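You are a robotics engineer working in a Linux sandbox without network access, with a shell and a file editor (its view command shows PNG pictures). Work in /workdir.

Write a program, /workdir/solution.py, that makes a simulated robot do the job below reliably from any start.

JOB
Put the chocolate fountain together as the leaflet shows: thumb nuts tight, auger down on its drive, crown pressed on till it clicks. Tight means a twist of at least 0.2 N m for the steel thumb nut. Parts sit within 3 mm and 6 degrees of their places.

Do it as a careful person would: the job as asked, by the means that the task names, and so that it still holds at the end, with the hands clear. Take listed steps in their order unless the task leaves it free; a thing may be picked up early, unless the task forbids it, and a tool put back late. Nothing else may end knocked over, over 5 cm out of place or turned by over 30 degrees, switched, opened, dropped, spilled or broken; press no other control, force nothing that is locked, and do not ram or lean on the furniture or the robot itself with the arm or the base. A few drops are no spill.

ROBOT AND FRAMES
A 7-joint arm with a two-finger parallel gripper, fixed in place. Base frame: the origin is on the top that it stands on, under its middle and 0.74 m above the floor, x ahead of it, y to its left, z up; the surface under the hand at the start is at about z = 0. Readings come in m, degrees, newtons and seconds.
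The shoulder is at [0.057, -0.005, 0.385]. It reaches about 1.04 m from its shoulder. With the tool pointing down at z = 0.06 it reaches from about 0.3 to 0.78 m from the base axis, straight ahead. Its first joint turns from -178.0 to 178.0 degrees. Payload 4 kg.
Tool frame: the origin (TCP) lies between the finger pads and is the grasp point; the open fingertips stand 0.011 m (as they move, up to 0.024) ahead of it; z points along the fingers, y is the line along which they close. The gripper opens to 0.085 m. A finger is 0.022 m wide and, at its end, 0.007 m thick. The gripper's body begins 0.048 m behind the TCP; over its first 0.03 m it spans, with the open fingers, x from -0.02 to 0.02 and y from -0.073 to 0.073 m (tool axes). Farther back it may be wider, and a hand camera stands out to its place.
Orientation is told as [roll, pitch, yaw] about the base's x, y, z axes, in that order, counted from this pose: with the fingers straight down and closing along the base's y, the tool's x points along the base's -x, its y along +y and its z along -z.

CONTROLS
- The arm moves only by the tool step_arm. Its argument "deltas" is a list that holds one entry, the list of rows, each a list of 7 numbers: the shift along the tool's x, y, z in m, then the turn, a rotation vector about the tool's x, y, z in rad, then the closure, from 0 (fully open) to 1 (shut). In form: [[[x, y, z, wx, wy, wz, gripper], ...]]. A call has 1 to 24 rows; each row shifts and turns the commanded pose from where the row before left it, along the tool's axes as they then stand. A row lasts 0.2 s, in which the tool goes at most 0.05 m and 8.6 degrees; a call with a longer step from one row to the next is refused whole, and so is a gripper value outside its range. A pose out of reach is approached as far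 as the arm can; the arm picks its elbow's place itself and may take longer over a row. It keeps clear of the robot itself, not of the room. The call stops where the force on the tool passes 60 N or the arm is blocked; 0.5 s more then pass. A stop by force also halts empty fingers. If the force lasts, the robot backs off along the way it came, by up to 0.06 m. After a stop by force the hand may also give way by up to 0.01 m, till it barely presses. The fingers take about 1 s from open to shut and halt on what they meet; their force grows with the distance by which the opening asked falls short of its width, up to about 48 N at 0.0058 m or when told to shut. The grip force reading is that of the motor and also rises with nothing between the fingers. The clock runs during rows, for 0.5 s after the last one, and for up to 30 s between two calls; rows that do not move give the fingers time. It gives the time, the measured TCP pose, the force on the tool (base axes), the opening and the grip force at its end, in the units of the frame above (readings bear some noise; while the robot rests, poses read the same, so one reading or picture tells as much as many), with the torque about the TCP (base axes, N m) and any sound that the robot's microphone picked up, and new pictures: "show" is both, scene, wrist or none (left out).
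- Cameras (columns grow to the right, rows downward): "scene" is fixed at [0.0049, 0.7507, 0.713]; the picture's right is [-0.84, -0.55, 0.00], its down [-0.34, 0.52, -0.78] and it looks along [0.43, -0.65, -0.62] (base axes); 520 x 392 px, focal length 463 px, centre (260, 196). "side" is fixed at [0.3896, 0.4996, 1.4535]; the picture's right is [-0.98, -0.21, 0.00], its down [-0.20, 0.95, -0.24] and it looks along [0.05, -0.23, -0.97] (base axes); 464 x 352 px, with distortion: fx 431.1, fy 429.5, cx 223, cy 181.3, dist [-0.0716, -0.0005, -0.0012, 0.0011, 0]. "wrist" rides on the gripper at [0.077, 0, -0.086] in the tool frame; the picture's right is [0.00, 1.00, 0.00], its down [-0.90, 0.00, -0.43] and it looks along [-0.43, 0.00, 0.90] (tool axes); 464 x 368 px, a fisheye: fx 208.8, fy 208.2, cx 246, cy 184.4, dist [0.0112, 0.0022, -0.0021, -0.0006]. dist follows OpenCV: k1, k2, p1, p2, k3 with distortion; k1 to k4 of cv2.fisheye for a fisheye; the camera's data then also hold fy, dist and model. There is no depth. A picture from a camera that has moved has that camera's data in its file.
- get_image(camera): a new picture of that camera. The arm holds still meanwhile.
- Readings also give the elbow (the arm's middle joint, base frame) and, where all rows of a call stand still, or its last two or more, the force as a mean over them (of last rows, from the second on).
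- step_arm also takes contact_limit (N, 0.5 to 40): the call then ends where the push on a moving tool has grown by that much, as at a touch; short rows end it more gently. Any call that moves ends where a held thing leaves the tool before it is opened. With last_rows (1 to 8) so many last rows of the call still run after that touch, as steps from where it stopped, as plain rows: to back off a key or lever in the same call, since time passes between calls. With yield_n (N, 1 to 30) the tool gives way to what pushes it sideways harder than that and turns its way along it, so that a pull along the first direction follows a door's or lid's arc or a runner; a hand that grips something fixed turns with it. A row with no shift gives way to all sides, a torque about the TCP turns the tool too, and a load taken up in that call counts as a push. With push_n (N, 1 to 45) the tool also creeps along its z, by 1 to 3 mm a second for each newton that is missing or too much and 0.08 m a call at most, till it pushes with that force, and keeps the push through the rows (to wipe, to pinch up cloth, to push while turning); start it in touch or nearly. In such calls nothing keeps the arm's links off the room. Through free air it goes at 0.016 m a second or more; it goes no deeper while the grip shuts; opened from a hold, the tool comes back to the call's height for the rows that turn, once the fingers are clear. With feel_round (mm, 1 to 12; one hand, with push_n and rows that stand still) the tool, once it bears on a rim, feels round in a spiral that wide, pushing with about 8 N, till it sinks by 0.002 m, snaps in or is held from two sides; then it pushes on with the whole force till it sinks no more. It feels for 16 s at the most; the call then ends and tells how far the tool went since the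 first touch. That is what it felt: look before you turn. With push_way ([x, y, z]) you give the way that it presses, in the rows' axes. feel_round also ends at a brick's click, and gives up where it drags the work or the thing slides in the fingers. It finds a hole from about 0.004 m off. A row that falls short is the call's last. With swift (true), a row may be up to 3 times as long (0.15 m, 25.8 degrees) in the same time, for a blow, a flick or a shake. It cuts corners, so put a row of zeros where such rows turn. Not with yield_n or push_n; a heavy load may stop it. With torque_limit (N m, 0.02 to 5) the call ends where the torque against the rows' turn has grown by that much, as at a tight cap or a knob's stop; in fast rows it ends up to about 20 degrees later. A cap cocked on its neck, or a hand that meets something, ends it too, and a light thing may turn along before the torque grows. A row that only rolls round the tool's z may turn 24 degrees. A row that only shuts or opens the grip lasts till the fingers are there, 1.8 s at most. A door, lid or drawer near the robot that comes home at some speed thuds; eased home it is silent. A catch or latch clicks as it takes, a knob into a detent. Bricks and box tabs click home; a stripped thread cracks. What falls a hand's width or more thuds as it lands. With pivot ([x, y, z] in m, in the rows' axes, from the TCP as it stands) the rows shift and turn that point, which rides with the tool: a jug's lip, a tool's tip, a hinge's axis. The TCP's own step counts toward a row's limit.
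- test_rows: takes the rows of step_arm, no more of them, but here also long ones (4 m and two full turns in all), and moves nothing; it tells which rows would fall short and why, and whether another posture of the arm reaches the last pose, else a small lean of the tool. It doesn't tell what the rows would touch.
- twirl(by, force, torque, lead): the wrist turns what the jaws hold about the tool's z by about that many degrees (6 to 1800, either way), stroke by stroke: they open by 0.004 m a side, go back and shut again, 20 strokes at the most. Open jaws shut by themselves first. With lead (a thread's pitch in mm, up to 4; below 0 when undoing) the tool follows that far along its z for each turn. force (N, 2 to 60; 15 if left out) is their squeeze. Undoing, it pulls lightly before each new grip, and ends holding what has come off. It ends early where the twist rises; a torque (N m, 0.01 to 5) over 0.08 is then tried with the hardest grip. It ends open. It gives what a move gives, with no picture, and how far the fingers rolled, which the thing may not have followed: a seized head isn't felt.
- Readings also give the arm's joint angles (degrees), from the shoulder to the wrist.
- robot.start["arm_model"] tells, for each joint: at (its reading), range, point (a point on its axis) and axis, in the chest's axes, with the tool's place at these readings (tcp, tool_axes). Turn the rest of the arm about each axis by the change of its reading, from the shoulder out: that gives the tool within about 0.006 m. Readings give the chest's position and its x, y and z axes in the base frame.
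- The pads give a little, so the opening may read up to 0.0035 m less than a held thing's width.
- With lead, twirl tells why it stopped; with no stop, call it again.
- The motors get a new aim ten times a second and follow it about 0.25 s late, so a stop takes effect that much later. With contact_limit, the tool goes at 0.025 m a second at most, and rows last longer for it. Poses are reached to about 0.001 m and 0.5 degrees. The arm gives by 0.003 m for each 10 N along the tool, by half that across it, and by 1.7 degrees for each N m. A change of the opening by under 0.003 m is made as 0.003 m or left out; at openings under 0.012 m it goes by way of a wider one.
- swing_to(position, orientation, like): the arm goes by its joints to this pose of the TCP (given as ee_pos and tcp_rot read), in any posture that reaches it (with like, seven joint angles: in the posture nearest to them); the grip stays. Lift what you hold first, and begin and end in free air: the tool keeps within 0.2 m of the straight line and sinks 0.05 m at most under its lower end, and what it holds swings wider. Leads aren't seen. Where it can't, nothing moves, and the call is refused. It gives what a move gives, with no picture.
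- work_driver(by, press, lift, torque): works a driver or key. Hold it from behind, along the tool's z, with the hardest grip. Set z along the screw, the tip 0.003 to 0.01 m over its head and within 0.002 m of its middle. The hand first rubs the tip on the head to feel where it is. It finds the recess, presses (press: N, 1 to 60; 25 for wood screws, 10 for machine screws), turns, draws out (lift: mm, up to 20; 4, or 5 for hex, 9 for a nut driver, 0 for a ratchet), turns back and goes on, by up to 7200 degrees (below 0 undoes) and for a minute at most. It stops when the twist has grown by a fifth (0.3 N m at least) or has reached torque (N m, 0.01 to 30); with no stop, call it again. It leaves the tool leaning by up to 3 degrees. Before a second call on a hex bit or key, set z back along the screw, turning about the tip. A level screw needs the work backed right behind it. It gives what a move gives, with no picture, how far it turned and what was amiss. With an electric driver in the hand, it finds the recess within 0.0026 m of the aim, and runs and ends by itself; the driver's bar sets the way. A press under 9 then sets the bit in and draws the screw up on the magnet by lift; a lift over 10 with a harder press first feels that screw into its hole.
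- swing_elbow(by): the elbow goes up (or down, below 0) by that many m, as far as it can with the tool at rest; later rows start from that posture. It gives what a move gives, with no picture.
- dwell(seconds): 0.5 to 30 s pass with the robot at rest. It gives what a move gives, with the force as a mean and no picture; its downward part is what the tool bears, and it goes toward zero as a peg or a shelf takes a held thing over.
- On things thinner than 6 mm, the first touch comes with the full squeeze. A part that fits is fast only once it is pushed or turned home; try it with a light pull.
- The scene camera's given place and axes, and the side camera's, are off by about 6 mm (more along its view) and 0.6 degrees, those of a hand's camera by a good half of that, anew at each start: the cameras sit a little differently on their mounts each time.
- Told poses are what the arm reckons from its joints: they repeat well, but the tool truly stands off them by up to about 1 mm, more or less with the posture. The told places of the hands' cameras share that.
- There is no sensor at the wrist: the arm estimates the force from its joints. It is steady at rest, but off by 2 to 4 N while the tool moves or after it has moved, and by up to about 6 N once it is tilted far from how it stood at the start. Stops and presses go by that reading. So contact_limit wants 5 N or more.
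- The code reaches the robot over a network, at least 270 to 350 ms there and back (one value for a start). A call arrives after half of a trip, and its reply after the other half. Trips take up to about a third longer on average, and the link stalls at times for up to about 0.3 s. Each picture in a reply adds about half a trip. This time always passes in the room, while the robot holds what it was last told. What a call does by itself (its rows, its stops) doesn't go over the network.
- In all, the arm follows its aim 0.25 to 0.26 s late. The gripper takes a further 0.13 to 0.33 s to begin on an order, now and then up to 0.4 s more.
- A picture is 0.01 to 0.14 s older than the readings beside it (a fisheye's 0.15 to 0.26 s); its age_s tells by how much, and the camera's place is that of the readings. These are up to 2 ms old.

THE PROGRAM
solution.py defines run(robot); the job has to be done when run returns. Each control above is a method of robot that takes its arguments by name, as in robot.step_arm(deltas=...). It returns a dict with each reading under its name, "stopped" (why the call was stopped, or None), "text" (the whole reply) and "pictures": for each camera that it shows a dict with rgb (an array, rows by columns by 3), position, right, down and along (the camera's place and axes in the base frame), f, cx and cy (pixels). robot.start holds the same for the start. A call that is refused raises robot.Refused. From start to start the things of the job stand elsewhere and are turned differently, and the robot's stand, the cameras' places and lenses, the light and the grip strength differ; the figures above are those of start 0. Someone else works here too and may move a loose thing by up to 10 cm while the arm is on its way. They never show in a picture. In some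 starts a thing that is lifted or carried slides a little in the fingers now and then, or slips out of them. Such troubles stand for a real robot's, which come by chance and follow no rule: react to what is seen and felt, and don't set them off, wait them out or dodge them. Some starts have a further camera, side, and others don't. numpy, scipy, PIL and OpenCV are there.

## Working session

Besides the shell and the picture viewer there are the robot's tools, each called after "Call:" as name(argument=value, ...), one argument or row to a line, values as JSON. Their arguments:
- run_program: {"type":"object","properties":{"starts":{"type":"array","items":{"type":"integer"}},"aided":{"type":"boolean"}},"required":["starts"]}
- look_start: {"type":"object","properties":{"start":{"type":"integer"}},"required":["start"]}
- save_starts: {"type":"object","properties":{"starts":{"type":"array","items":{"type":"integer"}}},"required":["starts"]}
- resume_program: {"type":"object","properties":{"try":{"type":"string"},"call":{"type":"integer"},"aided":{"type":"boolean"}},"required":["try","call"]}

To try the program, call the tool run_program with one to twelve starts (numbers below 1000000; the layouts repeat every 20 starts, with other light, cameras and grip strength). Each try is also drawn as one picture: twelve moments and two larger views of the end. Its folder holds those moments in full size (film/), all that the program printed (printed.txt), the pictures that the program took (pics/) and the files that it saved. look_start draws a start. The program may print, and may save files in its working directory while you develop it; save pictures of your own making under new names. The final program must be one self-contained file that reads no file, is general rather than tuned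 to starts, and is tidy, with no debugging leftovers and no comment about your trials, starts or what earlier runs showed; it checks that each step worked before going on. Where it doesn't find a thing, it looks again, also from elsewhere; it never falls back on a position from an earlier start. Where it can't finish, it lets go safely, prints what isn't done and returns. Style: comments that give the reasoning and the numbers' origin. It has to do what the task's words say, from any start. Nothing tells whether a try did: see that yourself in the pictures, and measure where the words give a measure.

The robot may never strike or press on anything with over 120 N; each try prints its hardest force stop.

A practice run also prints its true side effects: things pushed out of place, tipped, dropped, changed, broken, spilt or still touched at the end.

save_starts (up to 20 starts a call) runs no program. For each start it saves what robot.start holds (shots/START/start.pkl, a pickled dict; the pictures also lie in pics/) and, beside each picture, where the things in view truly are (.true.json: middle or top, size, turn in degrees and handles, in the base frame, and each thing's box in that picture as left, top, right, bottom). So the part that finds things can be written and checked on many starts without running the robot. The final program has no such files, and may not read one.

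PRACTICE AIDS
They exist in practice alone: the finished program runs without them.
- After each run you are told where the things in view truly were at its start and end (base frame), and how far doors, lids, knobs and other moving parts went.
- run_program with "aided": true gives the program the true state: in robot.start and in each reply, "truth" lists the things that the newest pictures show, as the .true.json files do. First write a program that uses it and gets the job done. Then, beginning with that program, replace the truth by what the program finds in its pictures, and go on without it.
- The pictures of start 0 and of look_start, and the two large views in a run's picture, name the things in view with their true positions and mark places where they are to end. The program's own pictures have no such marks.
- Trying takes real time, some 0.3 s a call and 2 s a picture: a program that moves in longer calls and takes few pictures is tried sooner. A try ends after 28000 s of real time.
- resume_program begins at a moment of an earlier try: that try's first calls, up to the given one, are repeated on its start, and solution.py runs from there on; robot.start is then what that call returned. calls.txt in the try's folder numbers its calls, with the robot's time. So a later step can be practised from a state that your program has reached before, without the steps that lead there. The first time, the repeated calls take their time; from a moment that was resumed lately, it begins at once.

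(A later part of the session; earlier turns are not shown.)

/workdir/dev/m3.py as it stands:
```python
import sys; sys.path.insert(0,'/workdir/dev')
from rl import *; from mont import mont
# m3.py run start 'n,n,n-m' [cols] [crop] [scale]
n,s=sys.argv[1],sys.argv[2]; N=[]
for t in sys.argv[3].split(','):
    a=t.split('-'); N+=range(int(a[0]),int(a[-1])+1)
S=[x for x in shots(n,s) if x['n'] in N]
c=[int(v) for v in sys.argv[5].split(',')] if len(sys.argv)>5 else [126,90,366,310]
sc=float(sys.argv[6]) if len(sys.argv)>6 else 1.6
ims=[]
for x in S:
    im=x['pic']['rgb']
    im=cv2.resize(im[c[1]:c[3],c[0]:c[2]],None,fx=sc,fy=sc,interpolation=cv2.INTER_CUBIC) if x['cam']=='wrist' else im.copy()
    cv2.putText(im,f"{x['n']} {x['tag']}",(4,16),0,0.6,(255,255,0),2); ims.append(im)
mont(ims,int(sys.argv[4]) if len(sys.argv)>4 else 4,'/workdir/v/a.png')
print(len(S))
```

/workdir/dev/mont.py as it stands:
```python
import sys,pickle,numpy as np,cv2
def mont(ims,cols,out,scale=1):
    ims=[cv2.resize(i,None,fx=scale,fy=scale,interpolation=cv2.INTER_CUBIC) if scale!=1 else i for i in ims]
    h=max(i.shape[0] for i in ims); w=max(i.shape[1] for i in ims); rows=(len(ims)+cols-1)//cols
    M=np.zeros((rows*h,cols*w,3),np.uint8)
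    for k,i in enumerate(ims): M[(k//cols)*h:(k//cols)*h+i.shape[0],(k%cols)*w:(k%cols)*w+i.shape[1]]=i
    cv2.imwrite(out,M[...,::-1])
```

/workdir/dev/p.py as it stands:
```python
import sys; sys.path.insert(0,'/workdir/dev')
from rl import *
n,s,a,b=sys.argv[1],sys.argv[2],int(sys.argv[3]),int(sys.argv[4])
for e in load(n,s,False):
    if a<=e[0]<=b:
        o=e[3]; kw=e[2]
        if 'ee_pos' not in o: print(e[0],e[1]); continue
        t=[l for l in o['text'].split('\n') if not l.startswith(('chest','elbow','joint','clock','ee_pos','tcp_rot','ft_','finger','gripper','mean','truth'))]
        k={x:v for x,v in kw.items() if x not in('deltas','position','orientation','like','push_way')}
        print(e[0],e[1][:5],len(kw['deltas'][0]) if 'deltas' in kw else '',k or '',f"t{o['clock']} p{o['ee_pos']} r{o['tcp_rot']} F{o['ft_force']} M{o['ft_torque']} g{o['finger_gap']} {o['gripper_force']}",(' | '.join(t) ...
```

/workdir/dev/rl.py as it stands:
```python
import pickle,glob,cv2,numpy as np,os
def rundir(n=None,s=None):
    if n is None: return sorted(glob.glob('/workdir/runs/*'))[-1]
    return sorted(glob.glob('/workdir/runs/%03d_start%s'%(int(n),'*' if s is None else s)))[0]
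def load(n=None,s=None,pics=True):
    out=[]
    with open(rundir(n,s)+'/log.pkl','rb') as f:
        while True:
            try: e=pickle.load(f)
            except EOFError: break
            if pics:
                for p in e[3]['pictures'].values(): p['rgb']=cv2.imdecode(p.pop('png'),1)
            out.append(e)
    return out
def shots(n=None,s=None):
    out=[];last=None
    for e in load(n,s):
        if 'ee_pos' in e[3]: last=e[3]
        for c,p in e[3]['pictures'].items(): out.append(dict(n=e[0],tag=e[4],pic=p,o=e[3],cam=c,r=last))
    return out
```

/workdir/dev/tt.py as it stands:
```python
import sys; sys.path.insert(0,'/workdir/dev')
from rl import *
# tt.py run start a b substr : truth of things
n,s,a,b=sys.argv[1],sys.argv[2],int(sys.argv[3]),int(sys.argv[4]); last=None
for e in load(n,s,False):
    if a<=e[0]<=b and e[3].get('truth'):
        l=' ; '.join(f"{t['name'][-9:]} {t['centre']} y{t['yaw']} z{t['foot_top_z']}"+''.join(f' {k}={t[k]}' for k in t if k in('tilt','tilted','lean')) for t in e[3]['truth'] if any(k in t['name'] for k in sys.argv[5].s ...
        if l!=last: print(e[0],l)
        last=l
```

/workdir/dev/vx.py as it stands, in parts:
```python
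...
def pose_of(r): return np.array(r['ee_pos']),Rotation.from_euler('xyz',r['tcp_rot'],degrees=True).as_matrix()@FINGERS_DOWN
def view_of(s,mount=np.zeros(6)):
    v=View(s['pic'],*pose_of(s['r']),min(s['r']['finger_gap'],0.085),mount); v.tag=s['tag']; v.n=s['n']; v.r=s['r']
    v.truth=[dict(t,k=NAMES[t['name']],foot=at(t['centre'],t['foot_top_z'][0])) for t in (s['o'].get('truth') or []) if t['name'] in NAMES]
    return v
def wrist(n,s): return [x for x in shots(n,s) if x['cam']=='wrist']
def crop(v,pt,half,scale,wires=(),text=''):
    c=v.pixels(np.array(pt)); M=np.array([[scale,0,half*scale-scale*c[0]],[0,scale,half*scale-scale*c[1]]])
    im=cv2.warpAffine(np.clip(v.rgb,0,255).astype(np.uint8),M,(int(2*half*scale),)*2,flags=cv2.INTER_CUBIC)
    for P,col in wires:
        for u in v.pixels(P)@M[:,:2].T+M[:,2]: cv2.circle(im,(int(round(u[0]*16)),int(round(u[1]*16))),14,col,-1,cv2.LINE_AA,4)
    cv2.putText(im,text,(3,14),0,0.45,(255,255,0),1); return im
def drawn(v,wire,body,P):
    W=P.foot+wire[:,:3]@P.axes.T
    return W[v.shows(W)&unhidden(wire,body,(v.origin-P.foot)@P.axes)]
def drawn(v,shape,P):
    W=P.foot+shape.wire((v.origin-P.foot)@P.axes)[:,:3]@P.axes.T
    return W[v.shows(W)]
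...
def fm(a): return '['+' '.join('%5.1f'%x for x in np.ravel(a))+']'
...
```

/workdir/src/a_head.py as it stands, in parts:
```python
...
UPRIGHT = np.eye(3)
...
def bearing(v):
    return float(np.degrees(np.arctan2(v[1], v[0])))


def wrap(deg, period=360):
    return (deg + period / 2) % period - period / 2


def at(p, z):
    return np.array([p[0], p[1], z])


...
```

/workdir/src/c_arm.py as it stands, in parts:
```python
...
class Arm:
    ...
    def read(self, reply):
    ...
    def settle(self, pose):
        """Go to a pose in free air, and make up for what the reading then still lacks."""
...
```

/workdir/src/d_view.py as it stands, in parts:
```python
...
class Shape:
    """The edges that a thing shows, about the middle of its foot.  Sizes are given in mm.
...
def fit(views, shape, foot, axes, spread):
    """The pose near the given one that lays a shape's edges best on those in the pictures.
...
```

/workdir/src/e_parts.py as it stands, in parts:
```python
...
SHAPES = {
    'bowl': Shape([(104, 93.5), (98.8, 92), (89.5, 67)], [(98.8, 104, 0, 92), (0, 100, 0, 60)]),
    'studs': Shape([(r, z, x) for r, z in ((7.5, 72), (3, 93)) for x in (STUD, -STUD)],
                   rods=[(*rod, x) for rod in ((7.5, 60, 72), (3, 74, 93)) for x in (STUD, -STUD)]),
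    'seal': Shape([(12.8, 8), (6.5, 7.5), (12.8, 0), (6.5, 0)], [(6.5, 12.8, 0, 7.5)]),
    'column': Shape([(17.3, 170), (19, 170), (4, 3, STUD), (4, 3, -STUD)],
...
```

View /workdir/v/a.png

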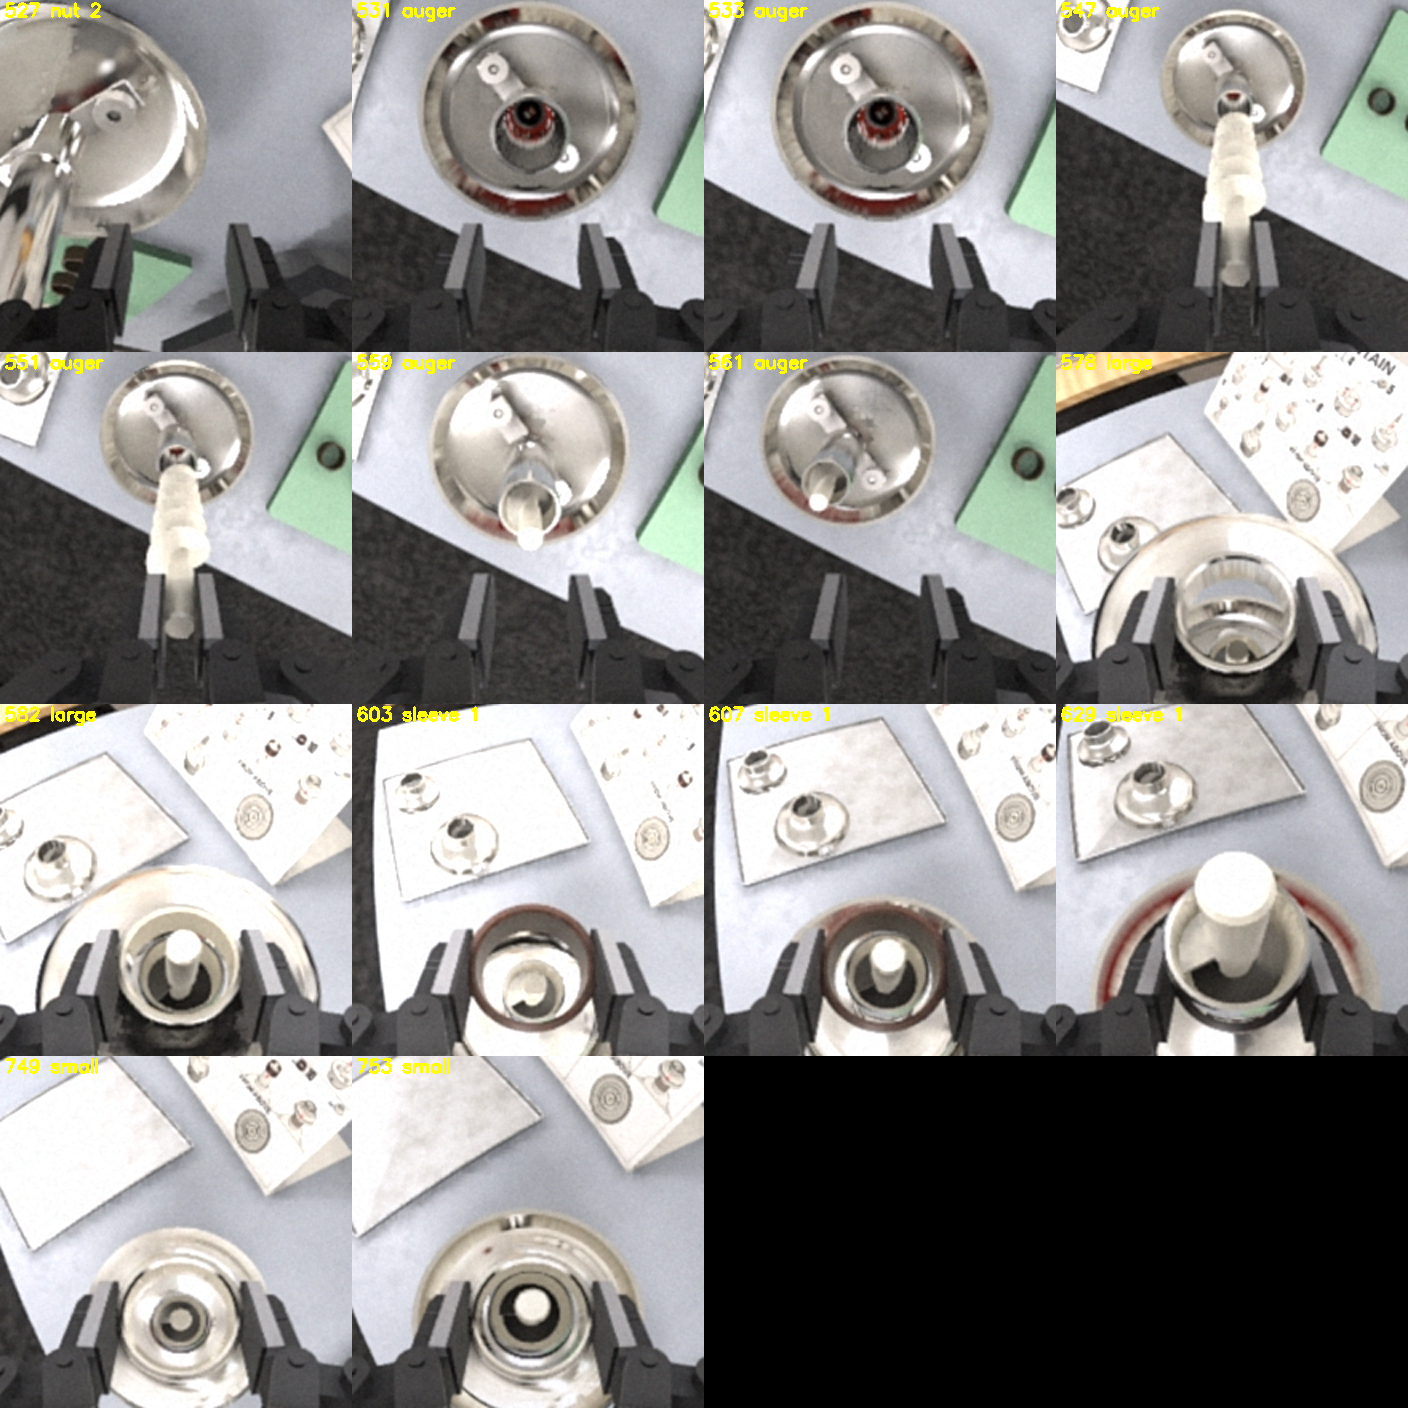

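```bash
cd /workdir && python3 dev/p.py 19 49 622 632 260 | cut -c1-330; python3 dev/p.py 19 49 665 668 260| cut -c1-330; python3 dev/tt.py 19 49 622 668 sleeve | cut -c1-140 | awk 'NR%4==1'; python3 dev/tt.py 19 49 551 808 auger
```

```text
622 step_ 1 {'contact_limit': 7} t1160.3 p[0.447, -0.1326, 0.2752] r[-0.4, 52.1, 74.5] F[1.2, 0.0, -3.7] M[-0.38, -0.05, -0.15] g0.0448 46.1 
623 step_ 10 {'contact_limit': 7} t1163.1 p[0.4466, -0.1331, 0.255] r[-0.6, 51.9, 74.3] F[-0.8, -2.8, -1.1] M[-0.27, 0.02, -0.05] g0.0448 45.8 
624 step_ 16 {'contact_limit': 7} t1166.3 p[0.4465, -0.1331, 0.2052] r[-0.7, 51.7, 74.3] F[-1.6, -1.6, -5.8] M[-0.5, -0.13, -0.04] g0.0448 45.9 stopped in row 12: the force on the tool changed by as much as was asked; the commanded pose now lies on the row's line, as far along as the tool got
625 step_ 2  t1167.6 p[0.4467, -0.1334, 0.2124] r[-0.6, 51.8, 74.3] F[-2.4, -2.5, -6.9] M[-0.56, -0.03, -0.02] g0.0448 45.9 
626 step_ 1  t1168.6 p[0.4471, -0.1322, 0.2125] r[-0.5, 52.1, 74.2] F[-4.1, -6.4, -5.4] M[-0.53, -0.05, 0.13] g0.0448 45.9 
627 step_ 1  t1169.7 p[0.4486, -0.1291, 0.2136] r[0.0, 52.1, 74.8] F[-4.1, -8.2, -2.8] M[-0.62, 0.06, -0.09] g0.0448 45.8 
628 step_ 1  t1170.8 p[0.4482, -0.128, 0.2123] r[0.0, 52.0, 75.3] F[-3.5, -8.2, -1.6] M[-0.41, 0.09, -0.11] g0.0448 46.0 
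629 get_image
630 step_ 1 {'contact_limit': 7} t1172.6 p[0.4481, -0.1284, 0.2119] r[-0.2, 51.9, 75.0] F[-3.2, -8.1, -1.8] M[-0.43, 0.1, -0.18] g0.0448 46.6 
631 step_ 11 {'contact_limit': 7} t1174.7 p[0.4469, -0.1308, 0.2036] r[-0.3, 51.9, 74.8] F[-2.0, -5.4, -6.3] M[-0.34, -0.25, -0.08] g0.0448 46.5 stopped in row 6: the force on the tool changed by as much as was asked; the commanded pose now lies on the row's line, as far along as the tool got
632 step_ 2  t1175.9 p[0.4468, -0.1308, 0.2106] r[-0.3, 51.9, 74.7] F[-2.1, -5.4, -8.0] M[-0.42, -0.28, 0.03] g0.0448 46.0 
665 step_ 1 {'contact_limit': 7} t1213.4 p[0.4468, -0.1335, 0.2045] r[0.3, 51.7, 75.3] F[0.9, 6.8, -4.7] M[-0.2, -0.07, -0.15] g0.0444 44.8 
666 step_ 11 {'contact_limit': 7} t1216.4 p[0.4466, -0.1338, 0.1855] r[0.3, 51.7, 75.2] F[0.7, 6.0, -1.3] M[-0.1, 0.06, -0.2] g0.0444 43.7 
667 step_ 2 {'contact_limit': 7} t1217.7 p[0.4466, -0.1341, 0.1759] r[0.3, 51.9, 75.3] F[0.0, 6.7, -0.6] M[-0.13, -0.23, -0.15] g0.0444 44.0 
668 step_ 7 {'contact_limit': 7} t1220.0 p[0.4467, -0.1337, 0.1674] r[0.2, 51.9, 75.1] F[0.9, 0.3, -2.8] M[-0.26, -0.13, -0.03] g0.0444 43.9 stopped in row 7: the force on the tool changed by as much as was asked; the commanded pose now lies on the row's line, as far along as the tool got
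622 er sleeve [0.342, 0.089, 0.032] y96.0 z[0.02, 0.043] tilt=0 ; er sleeve [0.445, -0.141, 0.261] y81.0 z[0.249, 0.273] tilt=0
626 er sleeve [0.342, 0.089, 0.032] y96.0 z[0.02, 0.043] tilt=0 ; er sleeve [0.445, -0.141, 0.199] y81.0 z[0.187, 0.21] tilt=0
631 er sleeve [0.342, 0.089, 0.032] y96.0 z[0.02, 0.043] tilt=0 ; er sleeve [0.445, -0.139, 0.19] y81.0 z[0.177, 0.202] tilt=2
635 er sleeve [0.342, 0.089, 0.032] y96.0 z[0.02, 0.043] tilt=0 ; er sleeve [0.446, -0.142, 0.197] y80.0 z[0.185, 0.21] tilt=2
641 er sleeve [0.342, 0.089, 0.032] y96.0 z[0.02, 0.043] tilt=0 ; er sleeve [0.445, -0.14, 0.2] y80.0 z[0.187, 0.212] tilt=2
647 er sleeve [0.342, 0.089, 0.032] y96.0 z[0.02, 0.043] tilt=0 ; er sleeve [0.445, -0.142, 0.195] y80.0 z[0.183, 0.207] tilt=1
653 er sleeve [0.342, 0.089, 0.032] y96.0 z[0.02, 0.043] tilt=0 ; er sleeve [0.446, -0.142, 0.193] y80.0 z[0.18, 0.205] tilt=2
659 er sleeve [0.342, 0.089, 0.032] y96.0 z[0.02, 0.043] tilt=0 ; er sleeve [0.446, -0.139, 0.184] y79.0 z[0.171, 0.197] tilt=2
666 er sleeve [0.342, 0.089, 0.032] y96.0 z[0.02, 0.043] tilt=0 ; er sleeve [0.445, -0.143, 0.172] y78.0 z[0.16, 0.184] tilt=1
551 ain auger [0.448, -0.139, 0.349] y21.0 z[0.249, 0.449] tilt=0
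553 ain auger [0.448, -0.139, 0.33] y21.0 z[0.23, 0.43] tilt=0
554 ain auger [0.445, -0.141, 0.212] y20.0 z[0.112, 0.313] tilt=2
555 ain auger [0.445, -0.141, 0.177] y19.0 z[0.077, 0.278] tilt=1
556 ain auger [0.445, -0.141, 0.177] y19.0 z[0.077, 0.277] tilt=1
557 ain auger [0.445, -0.141, 0.177] y15.0 z[0.077, 0.277] tilt=1
585 ain auger [0.445, -0.141, 0.177] y14.0 z[0.077, 0.277] tilt=1
624 ain auger [0.445, -0.141, 0.177] y13.0 z[0.077, 0.277] tilt=1
626 ain auger [0.445, -0.14, 0.177] y13.0 z[0.077, 0.278] tilt=1
627 ain auger [0.446, -0.137, 0.178] y13.0 z[0.077, 0.279] tilt=2
628 ain auger [0.447, -0.137, 0.178] y13.0 z[0.078, 0.279] tilt=2
629 ain auger [0.446, -0.137, 0.178] y13.0 z[0.077, 0.279] tilt=2
631 ain auger [0.445, -0.139, 0.178] y12.0 z[0.077, 0.278] tilt=1
632 ain auger [0.445, -0.139, 0.177] y12.0 z[0.077, 0.278] tilt=1
633 ain auger [0.445, -0.141, 0.177] y11.0 z[0.077, 0.277] tilt=0
635 ain auger [0.445, -0.141, 0.177] y11.0 z[0.077, 0.277] tilt=1
640 ain auger [0.445, -0.141, 0.177] y10.0 z[0.077, 0.277] tilt=1
641 ain auger [0.446, -0.139, 0.177] y10.0 z[0.077, 0.278] tilt=1
642 ain auger [0.446, -0.139, 0.178] y10.0 z[0.077, 0.278] tilt=1
645 ain auger [0.444, -0.143, 0.177] y8.0 z[0.077, 0.277] tilt=1
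646 ain auger [0.444, -0.143, 0.177] y7.0 z[0.077, 0.277] tilt=1
648 ain auger [0.446, -0.143, 0.177] y7.0 z[0.077, 0.278] tilt=1
649 ain auger [0.448, -0.142, 0.178] y7.0 z[0.078, 0.278] tilt=1
652 ain auger [0.444, -0.143, 0.177] y5.0 z[0.076, 0.277] tilt=1
653 ain auger [0.444, -0.143, 0.177] y4.0 z[0.076, 0.277] tilt=1
654 ain auger [0.445, -0.141, 0.177] y4.0 z[0.077, 0.277] tilt=0
655 ain auger [0.446, -0.137, 0.178] y4.0 z[0.078, 0.279] tilt=1
656 ain auger [0.447, -0.135, 0.178] y3.0 z[0.078, 0.279] tilt=3
659 ain auger [0.446, -0.138, 0.177] y1.0 z[0.077, 0.278] tilt=2
660 ain auger [0.446, -0.138, 0.177] y-1.0 z[0.077, 0.278] tilt=2
661 ain auger [0.444, -0.143, 0.176] y-2.0 z[0.076, 0.276] tilt=0
663 ain auger [0.444, -0.143, 0.176] y-3.0 z[0.076, 0.276] tilt=0
666 ain auger [0.444, -0.143, 0.176] y-6.0 z[0.076, 0.276] tilt=0
667 ain auger [0.445, -0.142, 0.168] y-25.0 z[0.068, 0.268] tilt=0
```

```bash
cd /workdir && cat > dev/e10.py <<'E'
exec(open('/workdir/dev/vx.py').read())
things,mount,_,_=pickle.load(open('/workdir/runs/019_start49/res.pkl','rb'))
b=things['bowl'][0]; print(b,fm(mount[:3]*1000),fm(np.degrees(mount[3:])))
V={s['n']:view_of(s,mount) for s in wrist(19,49)}
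RIM=Shape([(17.3,170),(19,170)],[(17.3,19,0,170)])
ims=[]
for n in (531,533,547,551,559,561,578,582,603,607,614,621,685,689,710,714,749,753,785,789):
    v=V[n]; t=[t for t in v.truth if t['k']=='column'][0]
    out=[]
    for sh in (SHAPES['tube'],RIM):
        P=fit([v],sh,at(b,.072),UPRIGHT,(1.5,1.5,0,0,0,0)); out.append(fm(1000*(P.foot-b)[:2])+' %.2f'%P.score)
    B=fit([v],SHAPES['bowl'],b,UPRIGHT,(1.5,1.5,0,0,0,0))
    print(n,v.tag,*out,'bowl',fm(1000*(B.foot-b)[:2]),'%.2f'%B.score,'truth',fm(1000*(t['foot']-b)[:2]),'cam',fm(1000*(v.origin-at(b,.242))))
    if n in (531,559,582,607,689,714,753,789): ims.append(crop(v,at(b,.242),45,4,[(drawn(v,RIM,P),(0,255,0))],str(n)))
mont(ims,4,'/workdir/v/a.png')
E
python3 dev/e10.py
```

```text
[ 0.44450503 -0.14177381  0.        ] [ -1.5  -1.9   5.4] [ -0.5   0.1  -0.1]
531 auger [  2.1   1.8] 0.32 [ -0.8   1.1] 0.29 bowl [ -0.2   1.2] 0.49 truth [ -0.5  -0.2] cam [-18.5  -9.5 153.2]
533 auger [  1.9   2.4] 0.33 [ -0.8   1.4] 0.29 bowl [ -0.3   1.3] 0.50 truth [ -0.5  -0.2] cam [-18.4  -9.6 153.5]
547 auger [ -0.8  -0.7] 0.12 [ -0.7  -0.1] 0.15 bowl [  0.2   2.0] 0.40 truth [ -0.5  -0.2] cam [-63.2 -37.2 316.8]
551 auger [ -1.4   2.0] 0.16 [  0.7   0.2] 0.15 bowl [  0.4   1.9] 0.39 truth [ -0.5  -0.2] cam [-62.4 -36.1 292.9]
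559 auger [  0.5   0.4] 0.24 [  0.5   0.1] 0.29 bowl [ -0.2   1.6] 0.40 truth [ -0.5  -0.2] cam [-62.7 -36.5 181.1]
561 auger [  1.1   1.2] 0.29 [  0.3  -0.2] 0.22 bowl [ -0.2   1.6] 0.48 truth [ -0.5  -0.2] cam [-82.2  -1.6 230.4]
578 large [  0.6   2.7] 0.25 [  0.7   1.4] 0.15 bowl [  0.3   0.2] 0.15 truth [ -0.5  -0.2] cam [ 22.2  33.6 208.8]
582 large [ -0.7  -0.9] 0.28 [ -0.0  -0.9] 0.37 bowl [  1.2  -2.6] 0.06 truth [ -0.5  -0.2] cam [ 23.1  34.3 136.0]
603 sleeve 1 [ -1.5   0.4] 0.31 [ -0.6   1.7] 0.35 bowl [ -0.2   1.4] 0.24 truth [ -0.5  -0.2] cam [ 10.1  25.9 190.0]
607 sleeve 1 [ -0.6   1.2] 0.33 [  0.7  -0.5] 0.36 bowl [  0.0   0.7] 0.30 truth [ -0.5  -0.2] cam [ 10.0  26.4 142.3]
614 sleeve 1 [ -0.7   1.5] 0.29 [  0.9   0.7] 0.28 bowl [  0.5   0.6] 0.26 truth [ -0.5  -0.2] cam [ 11.8  27.9 142.1]
621 sleeve 1 [  0.7   0.1] 0.37 [ -1.1   0.8] 0.45 bowl [ -0.9   0.2] 0.24 truth [ -0.5  -0.2] cam [  7.9  24.6 142.5]
685 middle [  0.0   0.7] 0.28 [  1.7   0.5] 0.38 bowl [  0.8   0.7] 0.21 truth [  0.5  -0.2] cam [ 18.1  27.4 211.2]
689 middle [ -0.2   0.7] 0.26 [ -0.1   0.7] 0.37 bowl [  0.3   1.2] 0.13 truth [  0.5  -0.2] cam [ 17.8  27.3 138.2]
710 sleeve 2 [  0.1   0.8] 0.25 [  0.0   0.5] 0.34 bowl [  1.1   0.7] 0.19 truth [  0.5  -0.2] cam [ 12.0  33.5 188.3]
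714 sleeve 2 [ -0.6   0.3] 0.35 [ -0.6   0.2] 0.46 bowl [ -0.1  -0.2] 0.09 truth [  0.5  -0.2] cam [ 12.0  34.2 139.2]
749 small [  1.1   2.1] 0.36 [  1.1   2.1] 0.36 bowl [  0.5   0.8] 0.26 truth [  0.5  -0.2] cam [  5.5   5.8 215.1]
753 small [  0.9   1.3] 0.51 [  0.9   1.3] 0.51 bowl [  0.4   0.1] 0.47 truth [  0.5  -0.2] cam [  6.4   6.6 141.6]
785 crown [  1.6   0.1] 0.25 [  1.6   0.2] 0.27 bowl [  0.8   1.0] 0.45 truth [  0.5  -0.2] cam [-63.1 -37.3 168.6]
789 crown [  1.2   1.0] 0.10 [  1.3   0.8] 0.12 bowl [  0.6   0.7] 0.42 truth [  0.5  -0.2] cam [-63.1 -37.8 120.2]
```

View /workdir/v/a.png

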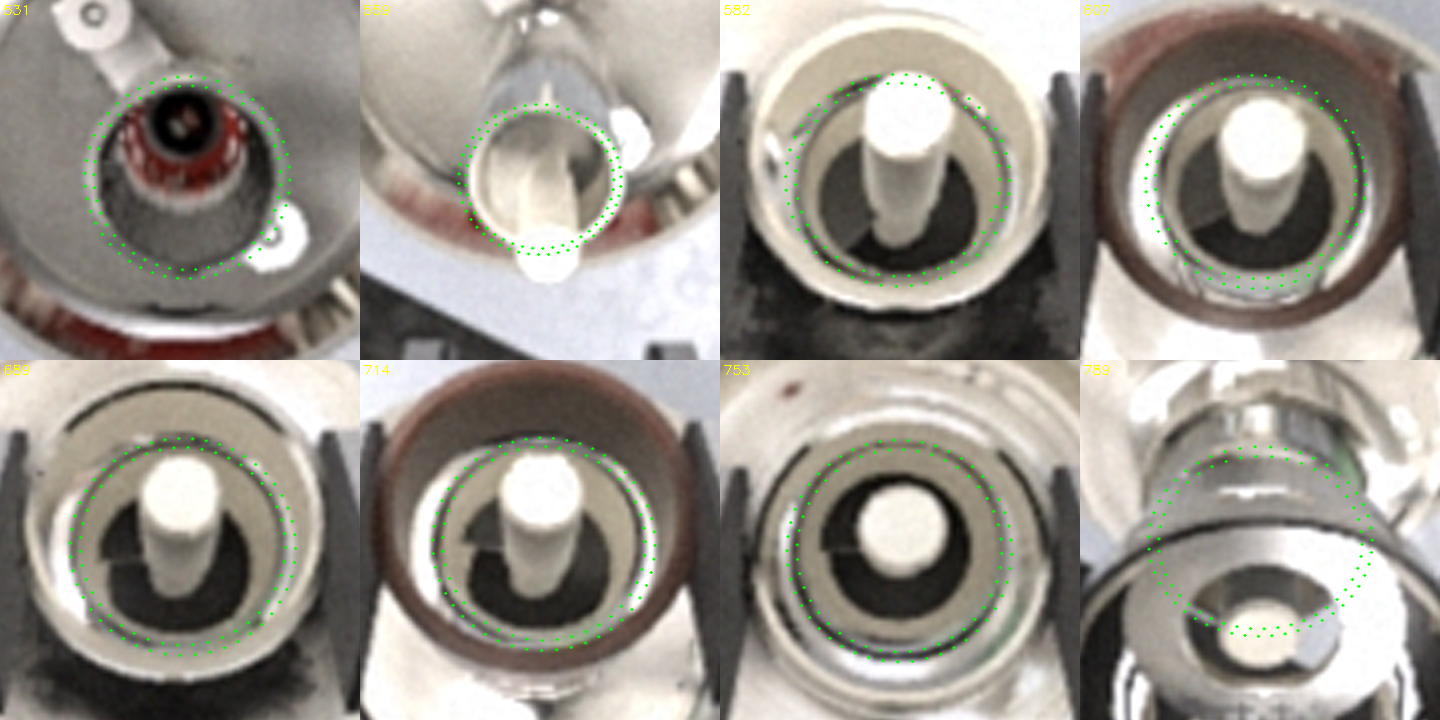

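```bash
cd /workdir && ls runs; for r in 12 13 14; do python3 dev/p.py $r 20 0 3 30 | cut -c1-150; done
```

```text
002_start1
003_start0
004_start0
005_start0
006_start0
007_start0
008_start0
009_start20
009_start22
009_start29
009_start32
010_start20
010_start22
010_start29
010_start32
011_start20
012_start20
013_start20
014_start20
015_start20
015_start22
016_start22
017_start0
017_start10
017_start11
017_start12
017_start2
017_start3
017_start4
017_start5
017_start6
017_start7
017_start8
017_start9
018_start40
018_start51
019_start40
019_start49
019_start50
019_start51
0 start   t31.8 p[0.4868, -0.0281, 0.1014] r[0.0, 7.8, -60.0] F[0.8, 1.6, -5.1] M[-0.27, -0.09, 0.16] g0.0259 17.4 stopped in row 10: the force o
1 get_image
2 get_image
3 step_ 1  t33.8 p[0.4868, -0.0281, 0.1016] r[-0.1, 7.8, -60.0] F[-0.4, 1.7, -3.8] M[-0.28, -0.05, 0.17] g0.0259 17.5 
0 start   t60.0 p[0.4868, -0.028, 0.0902] r[0.0, 7.9, -60.0] F[-2.8, 0.6, 13.1] M[0.1, 0.07, 0.14] g0.0259 18.0 
1 get_image
2 get_image
3 step_ 1  t62.6 p[0.487, -0.0283, 0.089] r[0.1, 7.9, -59.9] F[0.3, 1.1, 12.7] M[-0.07, 0.24, 0.22] g0.0259 23.6 
0 start   t334.6 p[0.4485, 0.0173, 0.1029] r[-0.3, -19.9, -15.4] F[-0.8, -1.7, -0.8] M[0.51, -0.23, -0.37] g0.0248 38.7 stopped in row 3: the torque g
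1 get_image
2 get_image
3 dwell  {'seconds': 0.5} t337.0 p[0.4485, 0.0173, 0.1029] r[-0.3, -19.8, -15.1] F[1.7, -1.6, -0.9] M[0.23, -0.32, 0.23] g0.0248 38.9 
```

```bash
cd /workdir && python3 - <<'E'
exec(open('/workdir/dev/vx.py').read())
for e in load(14,20,False)[:70]:
    o=e[3]
    if 'ee_pos' not in o: continue
    T={t['name'][-4:]:(t['yaw'],t['centre']) for t in o.get('truth') or [] if ('nut' in t['name'] and t['centre'][2]>.05) or 'base' in t['name']}
    print(e[0],e[1][:4],len(e[2]['deltas'][0]) if 'deltas' in e[2] else '',o['tcp_rot'][2],o['ft_force'],o['ft_torque'][2],o['finger_gap'],o['gripper_force'],T.get(' nut',[''])[0],T.get('base'),(o['stopped'] or '')[:30])
E
```

```text
0 star  -15.4 [-0.8, -1.7, -0.8] -0.37 0.0248 38.7 -128.0 (127.0, [0.485, -0.026, 0.047]) stopped in row 3: the torque g
3 dwel  -15.1 [1.7, -1.6, -0.9] 0.23 0.0248 38.9 -128.0 (127.0, [0.485, -0.026, 0.047]) 
5 step 1 -15.1 [-1.4, -1.7, -0.9] 0.07 0.0359 0.0 -128.0 (127.0, [0.485, -0.026, 0.047]) 
7 step 1 -15.1 [-2.4, -2.1, -0.4] -0.21 0.0248 38.2 -128.0 (127.0, [0.485, -0.026, 0.047]) 
9 step 1 -15.9 [-2.1, -1.5, 0.3] 0.49 0.0248 38.3 -128.0 (127.0, [0.485, -0.026, 0.047]) 
11 step 1 -17.2 [-2.5, -2.1, -1.2] 0.65 0.0251 39.1 -128.0 (127.0, [0.485, -0.026, 0.047]) 
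13 step 1 -18.8 [-0.9, -2.9, -0.1] 0.48 0.0251 39.1 -129.0 (127.0, [0.485, -0.026, 0.047]) 
15 step 1 -19.7 [-1.1, -0.5, -0.1] 0.09 0.0359 0.1 -129.0 (127.0, [0.485, -0.026, 0.047]) 
17 step 1 -19.4 [-0.9, -0.6, 0.0] 0.09 0.0251 38.3 -129.0 (127.0, [0.485, -0.026, 0.047]) 
19 step 1 -20.0 [-2.0, -1.3, -1.0] 0.67 0.0251 38.9 -130.0 (127.0, [0.485, -0.026, 0.047]) 
21 step 1 -21.4 [0.4, -1.4, -0.7] 0.63 0.0257 39.1 -130.0 (127.0, [0.485, -0.026, 0.047]) 
23 step 1 -22.8 [-1.0, -2.5, 0.0] 0.56 0.0257 39.9 -131.0 (127.0, [0.485, -0.026, 0.047]) 
25 step 1 -24.1 [-1.7, -0.9, -0.5] -0.03 0.0365 0.0 -131.0 (127.0, [0.485, -0.026, 0.047]) 
27 step 1 -23.8 [-2.0, -1.5, -0.6] 0.12 0.0257 38.8 -131.0 (127.0, [0.485, -0.026, 0.047]) 
29 step 1 -24.7 [-2.6, -2.1, 0.3] 0.58 0.0257 38.7 -132.0 (127.0, [0.485, -0.026, 0.047]) 
31 step 1 -26.2 [-0.8, -1.1, 0.1] 0.48 0.0259 38.9 -132.0 (127.0, [0.485, -0.026, 0.047]) 
33 step 1 -30.2 [2.1, 0.8, 0.5] 0.4 0.0265 39.8 -133.0 (127.0, [0.485, -0.026, 0.047]) 
35 step 1 -34.1 [-0.5, 1.9, -0.2] 0.46 0.0265 40.2 -133.0 (127.0, [0.485, -0.026, 0.047]) 
37 step 1 -38.2 [-0.7, 2.0, -0.7] 0.51 0.0267 39.8 -133.0 (127.0, [0.485, -0.026, 0.047]) 
39 step 1 -42.4 [0.0, 1.0, -0.3] 0.32 0.0267 40.3 -134.0 (127.0, [0.485, -0.026, 0.047]) 
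41 step 1 -46.7 [-1.7, 2.4, -0.3] 0.28 0.0267 40.1 -134.0 (127.0, [0.485, -0.026, 0.047]) 
43 step 1 -51.0 [0.4, 4.2, -1.3] 0.2 0.0267 39.5 -134.0 (127.0, [0.485, -0.026, 0.047]) 
45 step 1 -51.2 [-2.4, -0.2, -1.5] -0.11 0.0365 0.1 -134.0 (127.0, [0.485, -0.026, 0.047]) 
```

```bash
cd /workdir
python3 - <<'E'
exec(open('/workdir/dev/vx.py').read())
for r,s in [(19,40),(19,49),(19,50),(19,51)]+[(17,k) for k in (0,2,3,4,5,6,8,9,10,11,12)]:
    out=[];pre=None
    for e in load(r,s,False):
        o=e[3]
        if 'ee_pos' not in o: continue
        c=[t for t in o.get('truth') or [] if 'column' in t['name']]
        if not c: continue
        d=wrap(c[0]['yaw']-bearing(pose_of(o)[1][:,1]),180)
        if c[0]['foot_top_z'][0]<.022 and abs(o['finger_gap']-.038)<.002: pre=d
        if c[0]['foot_top_z'][0]>.1 and abs(o['finger_gap']-.038)<.002: out.append(d)
    print(r,s,pre and round(pre,1),fm(out[:6]))
E
python3 - <<'E'
import json,glob
for s in range(40):
    T={}
    for f in glob.glob(f'/workdir/shots/{s}/pics/*.true.json'):
        d=json.load(open(f)); d=d['things'] if isinstance(d,dict) else d
        for t in d: T[(t['name'],tuple(t.get('centre',t.get('middle',[]))))]=t
    if T: print(s,len(T),[(k[0],t.get('tilt')) for k,t in T.items() if t.get('tilt')],end='; ')
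E
```

```text
19 40 -0.8 [ -3.8  -3.5]
19 49 -0.2 [ -0.2   0.4   0.4]
19 50 -0.6 [ -0.5  -0.5]
19 51 -0.4 [ -0.3  -0.5]
17 0 -0.2 [ -0.2   0.1]
17 2 None []
17 3 None []
17 4 None []
17 5 None []
17 6 None []
17 8 None []
17 9 -0.0 [ -0.1  -0.2]
17 10 -0.2 [  0.0  -0.1]
17 11 None []
17 12 None []
0 13 []; 1 13 [('fountain column', 92), ('steel thumb nut', 180)]; 2 13 []; 3 13 []; 4 13 []; 5 13 []; 6 13 []; 7 14 []; 8 13 []; 9 14 []; 10 13 []; 11 13 []; 12 13 []; 13 12 []; 14 14 []; 15 12 []; 16 12 []; 17 13 []; 18 13 []; 19 14 []; 
```

```bash
cd /workdir && ls src dev | head -70 && python3 - <<'E'
import json,glob
for s in range(20):
    T={}
    for f in glob.glob(f'/workdir/shots/{s}/pics/*.true.json'):
        d=json.load(open(f)); d=d['things'] if isinstance(d,dict) else d
        for t in d: T[(t['name'],tuple(t.get('centre',t.get('middle',[]))))]=t
    if s in(1,7): print(s,[(k[0][-10:],k[1],t.get('yaw'),t.get('tilt'),t.get('foot_top_z')) for k,t in T.items()])
E
```

```text
dev:
c1.py
chk.py
cur.py
e1.py
e10.py
e2.py
e3.py
e4.py
e5.py
e6.py
e7.py
e8.py
e9.py
hook.py
j1.py
last.sh
lib0.py
m1.py
m2.py
m3.py
mont.py
mounts.pkl
mounts2.pkl
p.py
r.py
rl.py
rz.pkl
show.py
t1.py
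t10.py
t11.py
t2.py
t2b.py
t3.py
t4.py
t5.py
t6.py
t7.py
t8.py
t9.py
tt.py
vis.py
vx.py

src:
a_head.py
b_kin.py
c_arm.py
d_view.py
e_parts.py
f_bench.py
g_job.py
1 [('ntain base', (0.46, 0.149, 0.047), 49.0, 0, [0.0, 0.093]), ('shaft seal', (0.301, 0.262, 0.024), 121.0, 0, [0.02, 0.028]), ('ain column', (0.258, 0.295, 0.042), 117.0, 92, [0.016, 0.067]), ('tain auger', (0.048, 0.308, 0.104), 120.0, 0, [0.004, 0.204]), ('ntain tier', (0.628, -0.177, 0.025), 136.0, 0, [0.004, 0.046]), ('cer sleeve', (0.23, 0.222, 0.032), 126.0, 0, [0.02, 0.043]), ('ntain tier', (0.614, -0.022, 0.025), 136.0, 0, [0.004, 0.046]), ('cer sleeve', (0.184, 0.32, 0.032), 122.0, 0, [0.02, 0.043]), ('ntain tier', (0.747, -0.074, 0.025), 136.0, 0, [0.004, 0.046]), ('tain crown', (0.133, 0.368, 0.034), 121.0, 0, [0.02, 0.048]), (' thumb nut', (0.281, 0.354, 0.028), -5.0, 180, [0.02, 0.035]), (' thumb nut', (0.219, 0.399, 0.028), 121.0, 0, [0.02, 0.035]), ('ntain tray', (0.637, -0.093, 0.006), 136.0, 0, [0.0, 0.012])]
7 [('ntain base', (0.572, 0.135, 0.047), -39.0, 0, [0.0, 0.093]), ('shaft seal', (0.42, 0.313, 0.024), 135.0, 0, [0.02, 0.028]), ('ain column', (0.249, 0.208, 0.105), 135.0, 0, [0.02, 0.19]), ('tain auger', (0.162, 0.297, 0.104), 135.0, 0, [0.004, 0.204]), ('ntain tier', (0.689, -0.205, 0.025), 134.0, 0, [0.004, 0.046]), ('cer sleeve', (0.354, 0.251, 0.032), 135.0, 0, [0.02, 0.043]), ('ntain tier', (0.679, -0.049, 0.025), 134.0, 0, [0.004, 0.046]), ('cer sleeve', (0.293, 0.314, 0.032), 135.0, 0, [0.02, 0.043]), ('ntain tier', (0.811, -0.105, 0.025), 134.0, 0, [0.004, 0.046]), ('tain crown', (0.231, 0.377, 0.034), 135.0, 0, [0.02, 0.048]), (' thumb nut', (0.364, 0.37, 0.028), 135.0, 0, [0.02, 0.035]), (' thumb nut', (0.308, 0.427, 0.028), 135.0, 0, [0.02, 0.035]), ('in leaflet', (0.372, -0.271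, 0.133), 143.0, 0, [0.0, 0.265]), ('ntain tray', (0.7, -0.121, 0.006), 134.0, 0, [0.0, 0.012])]
```

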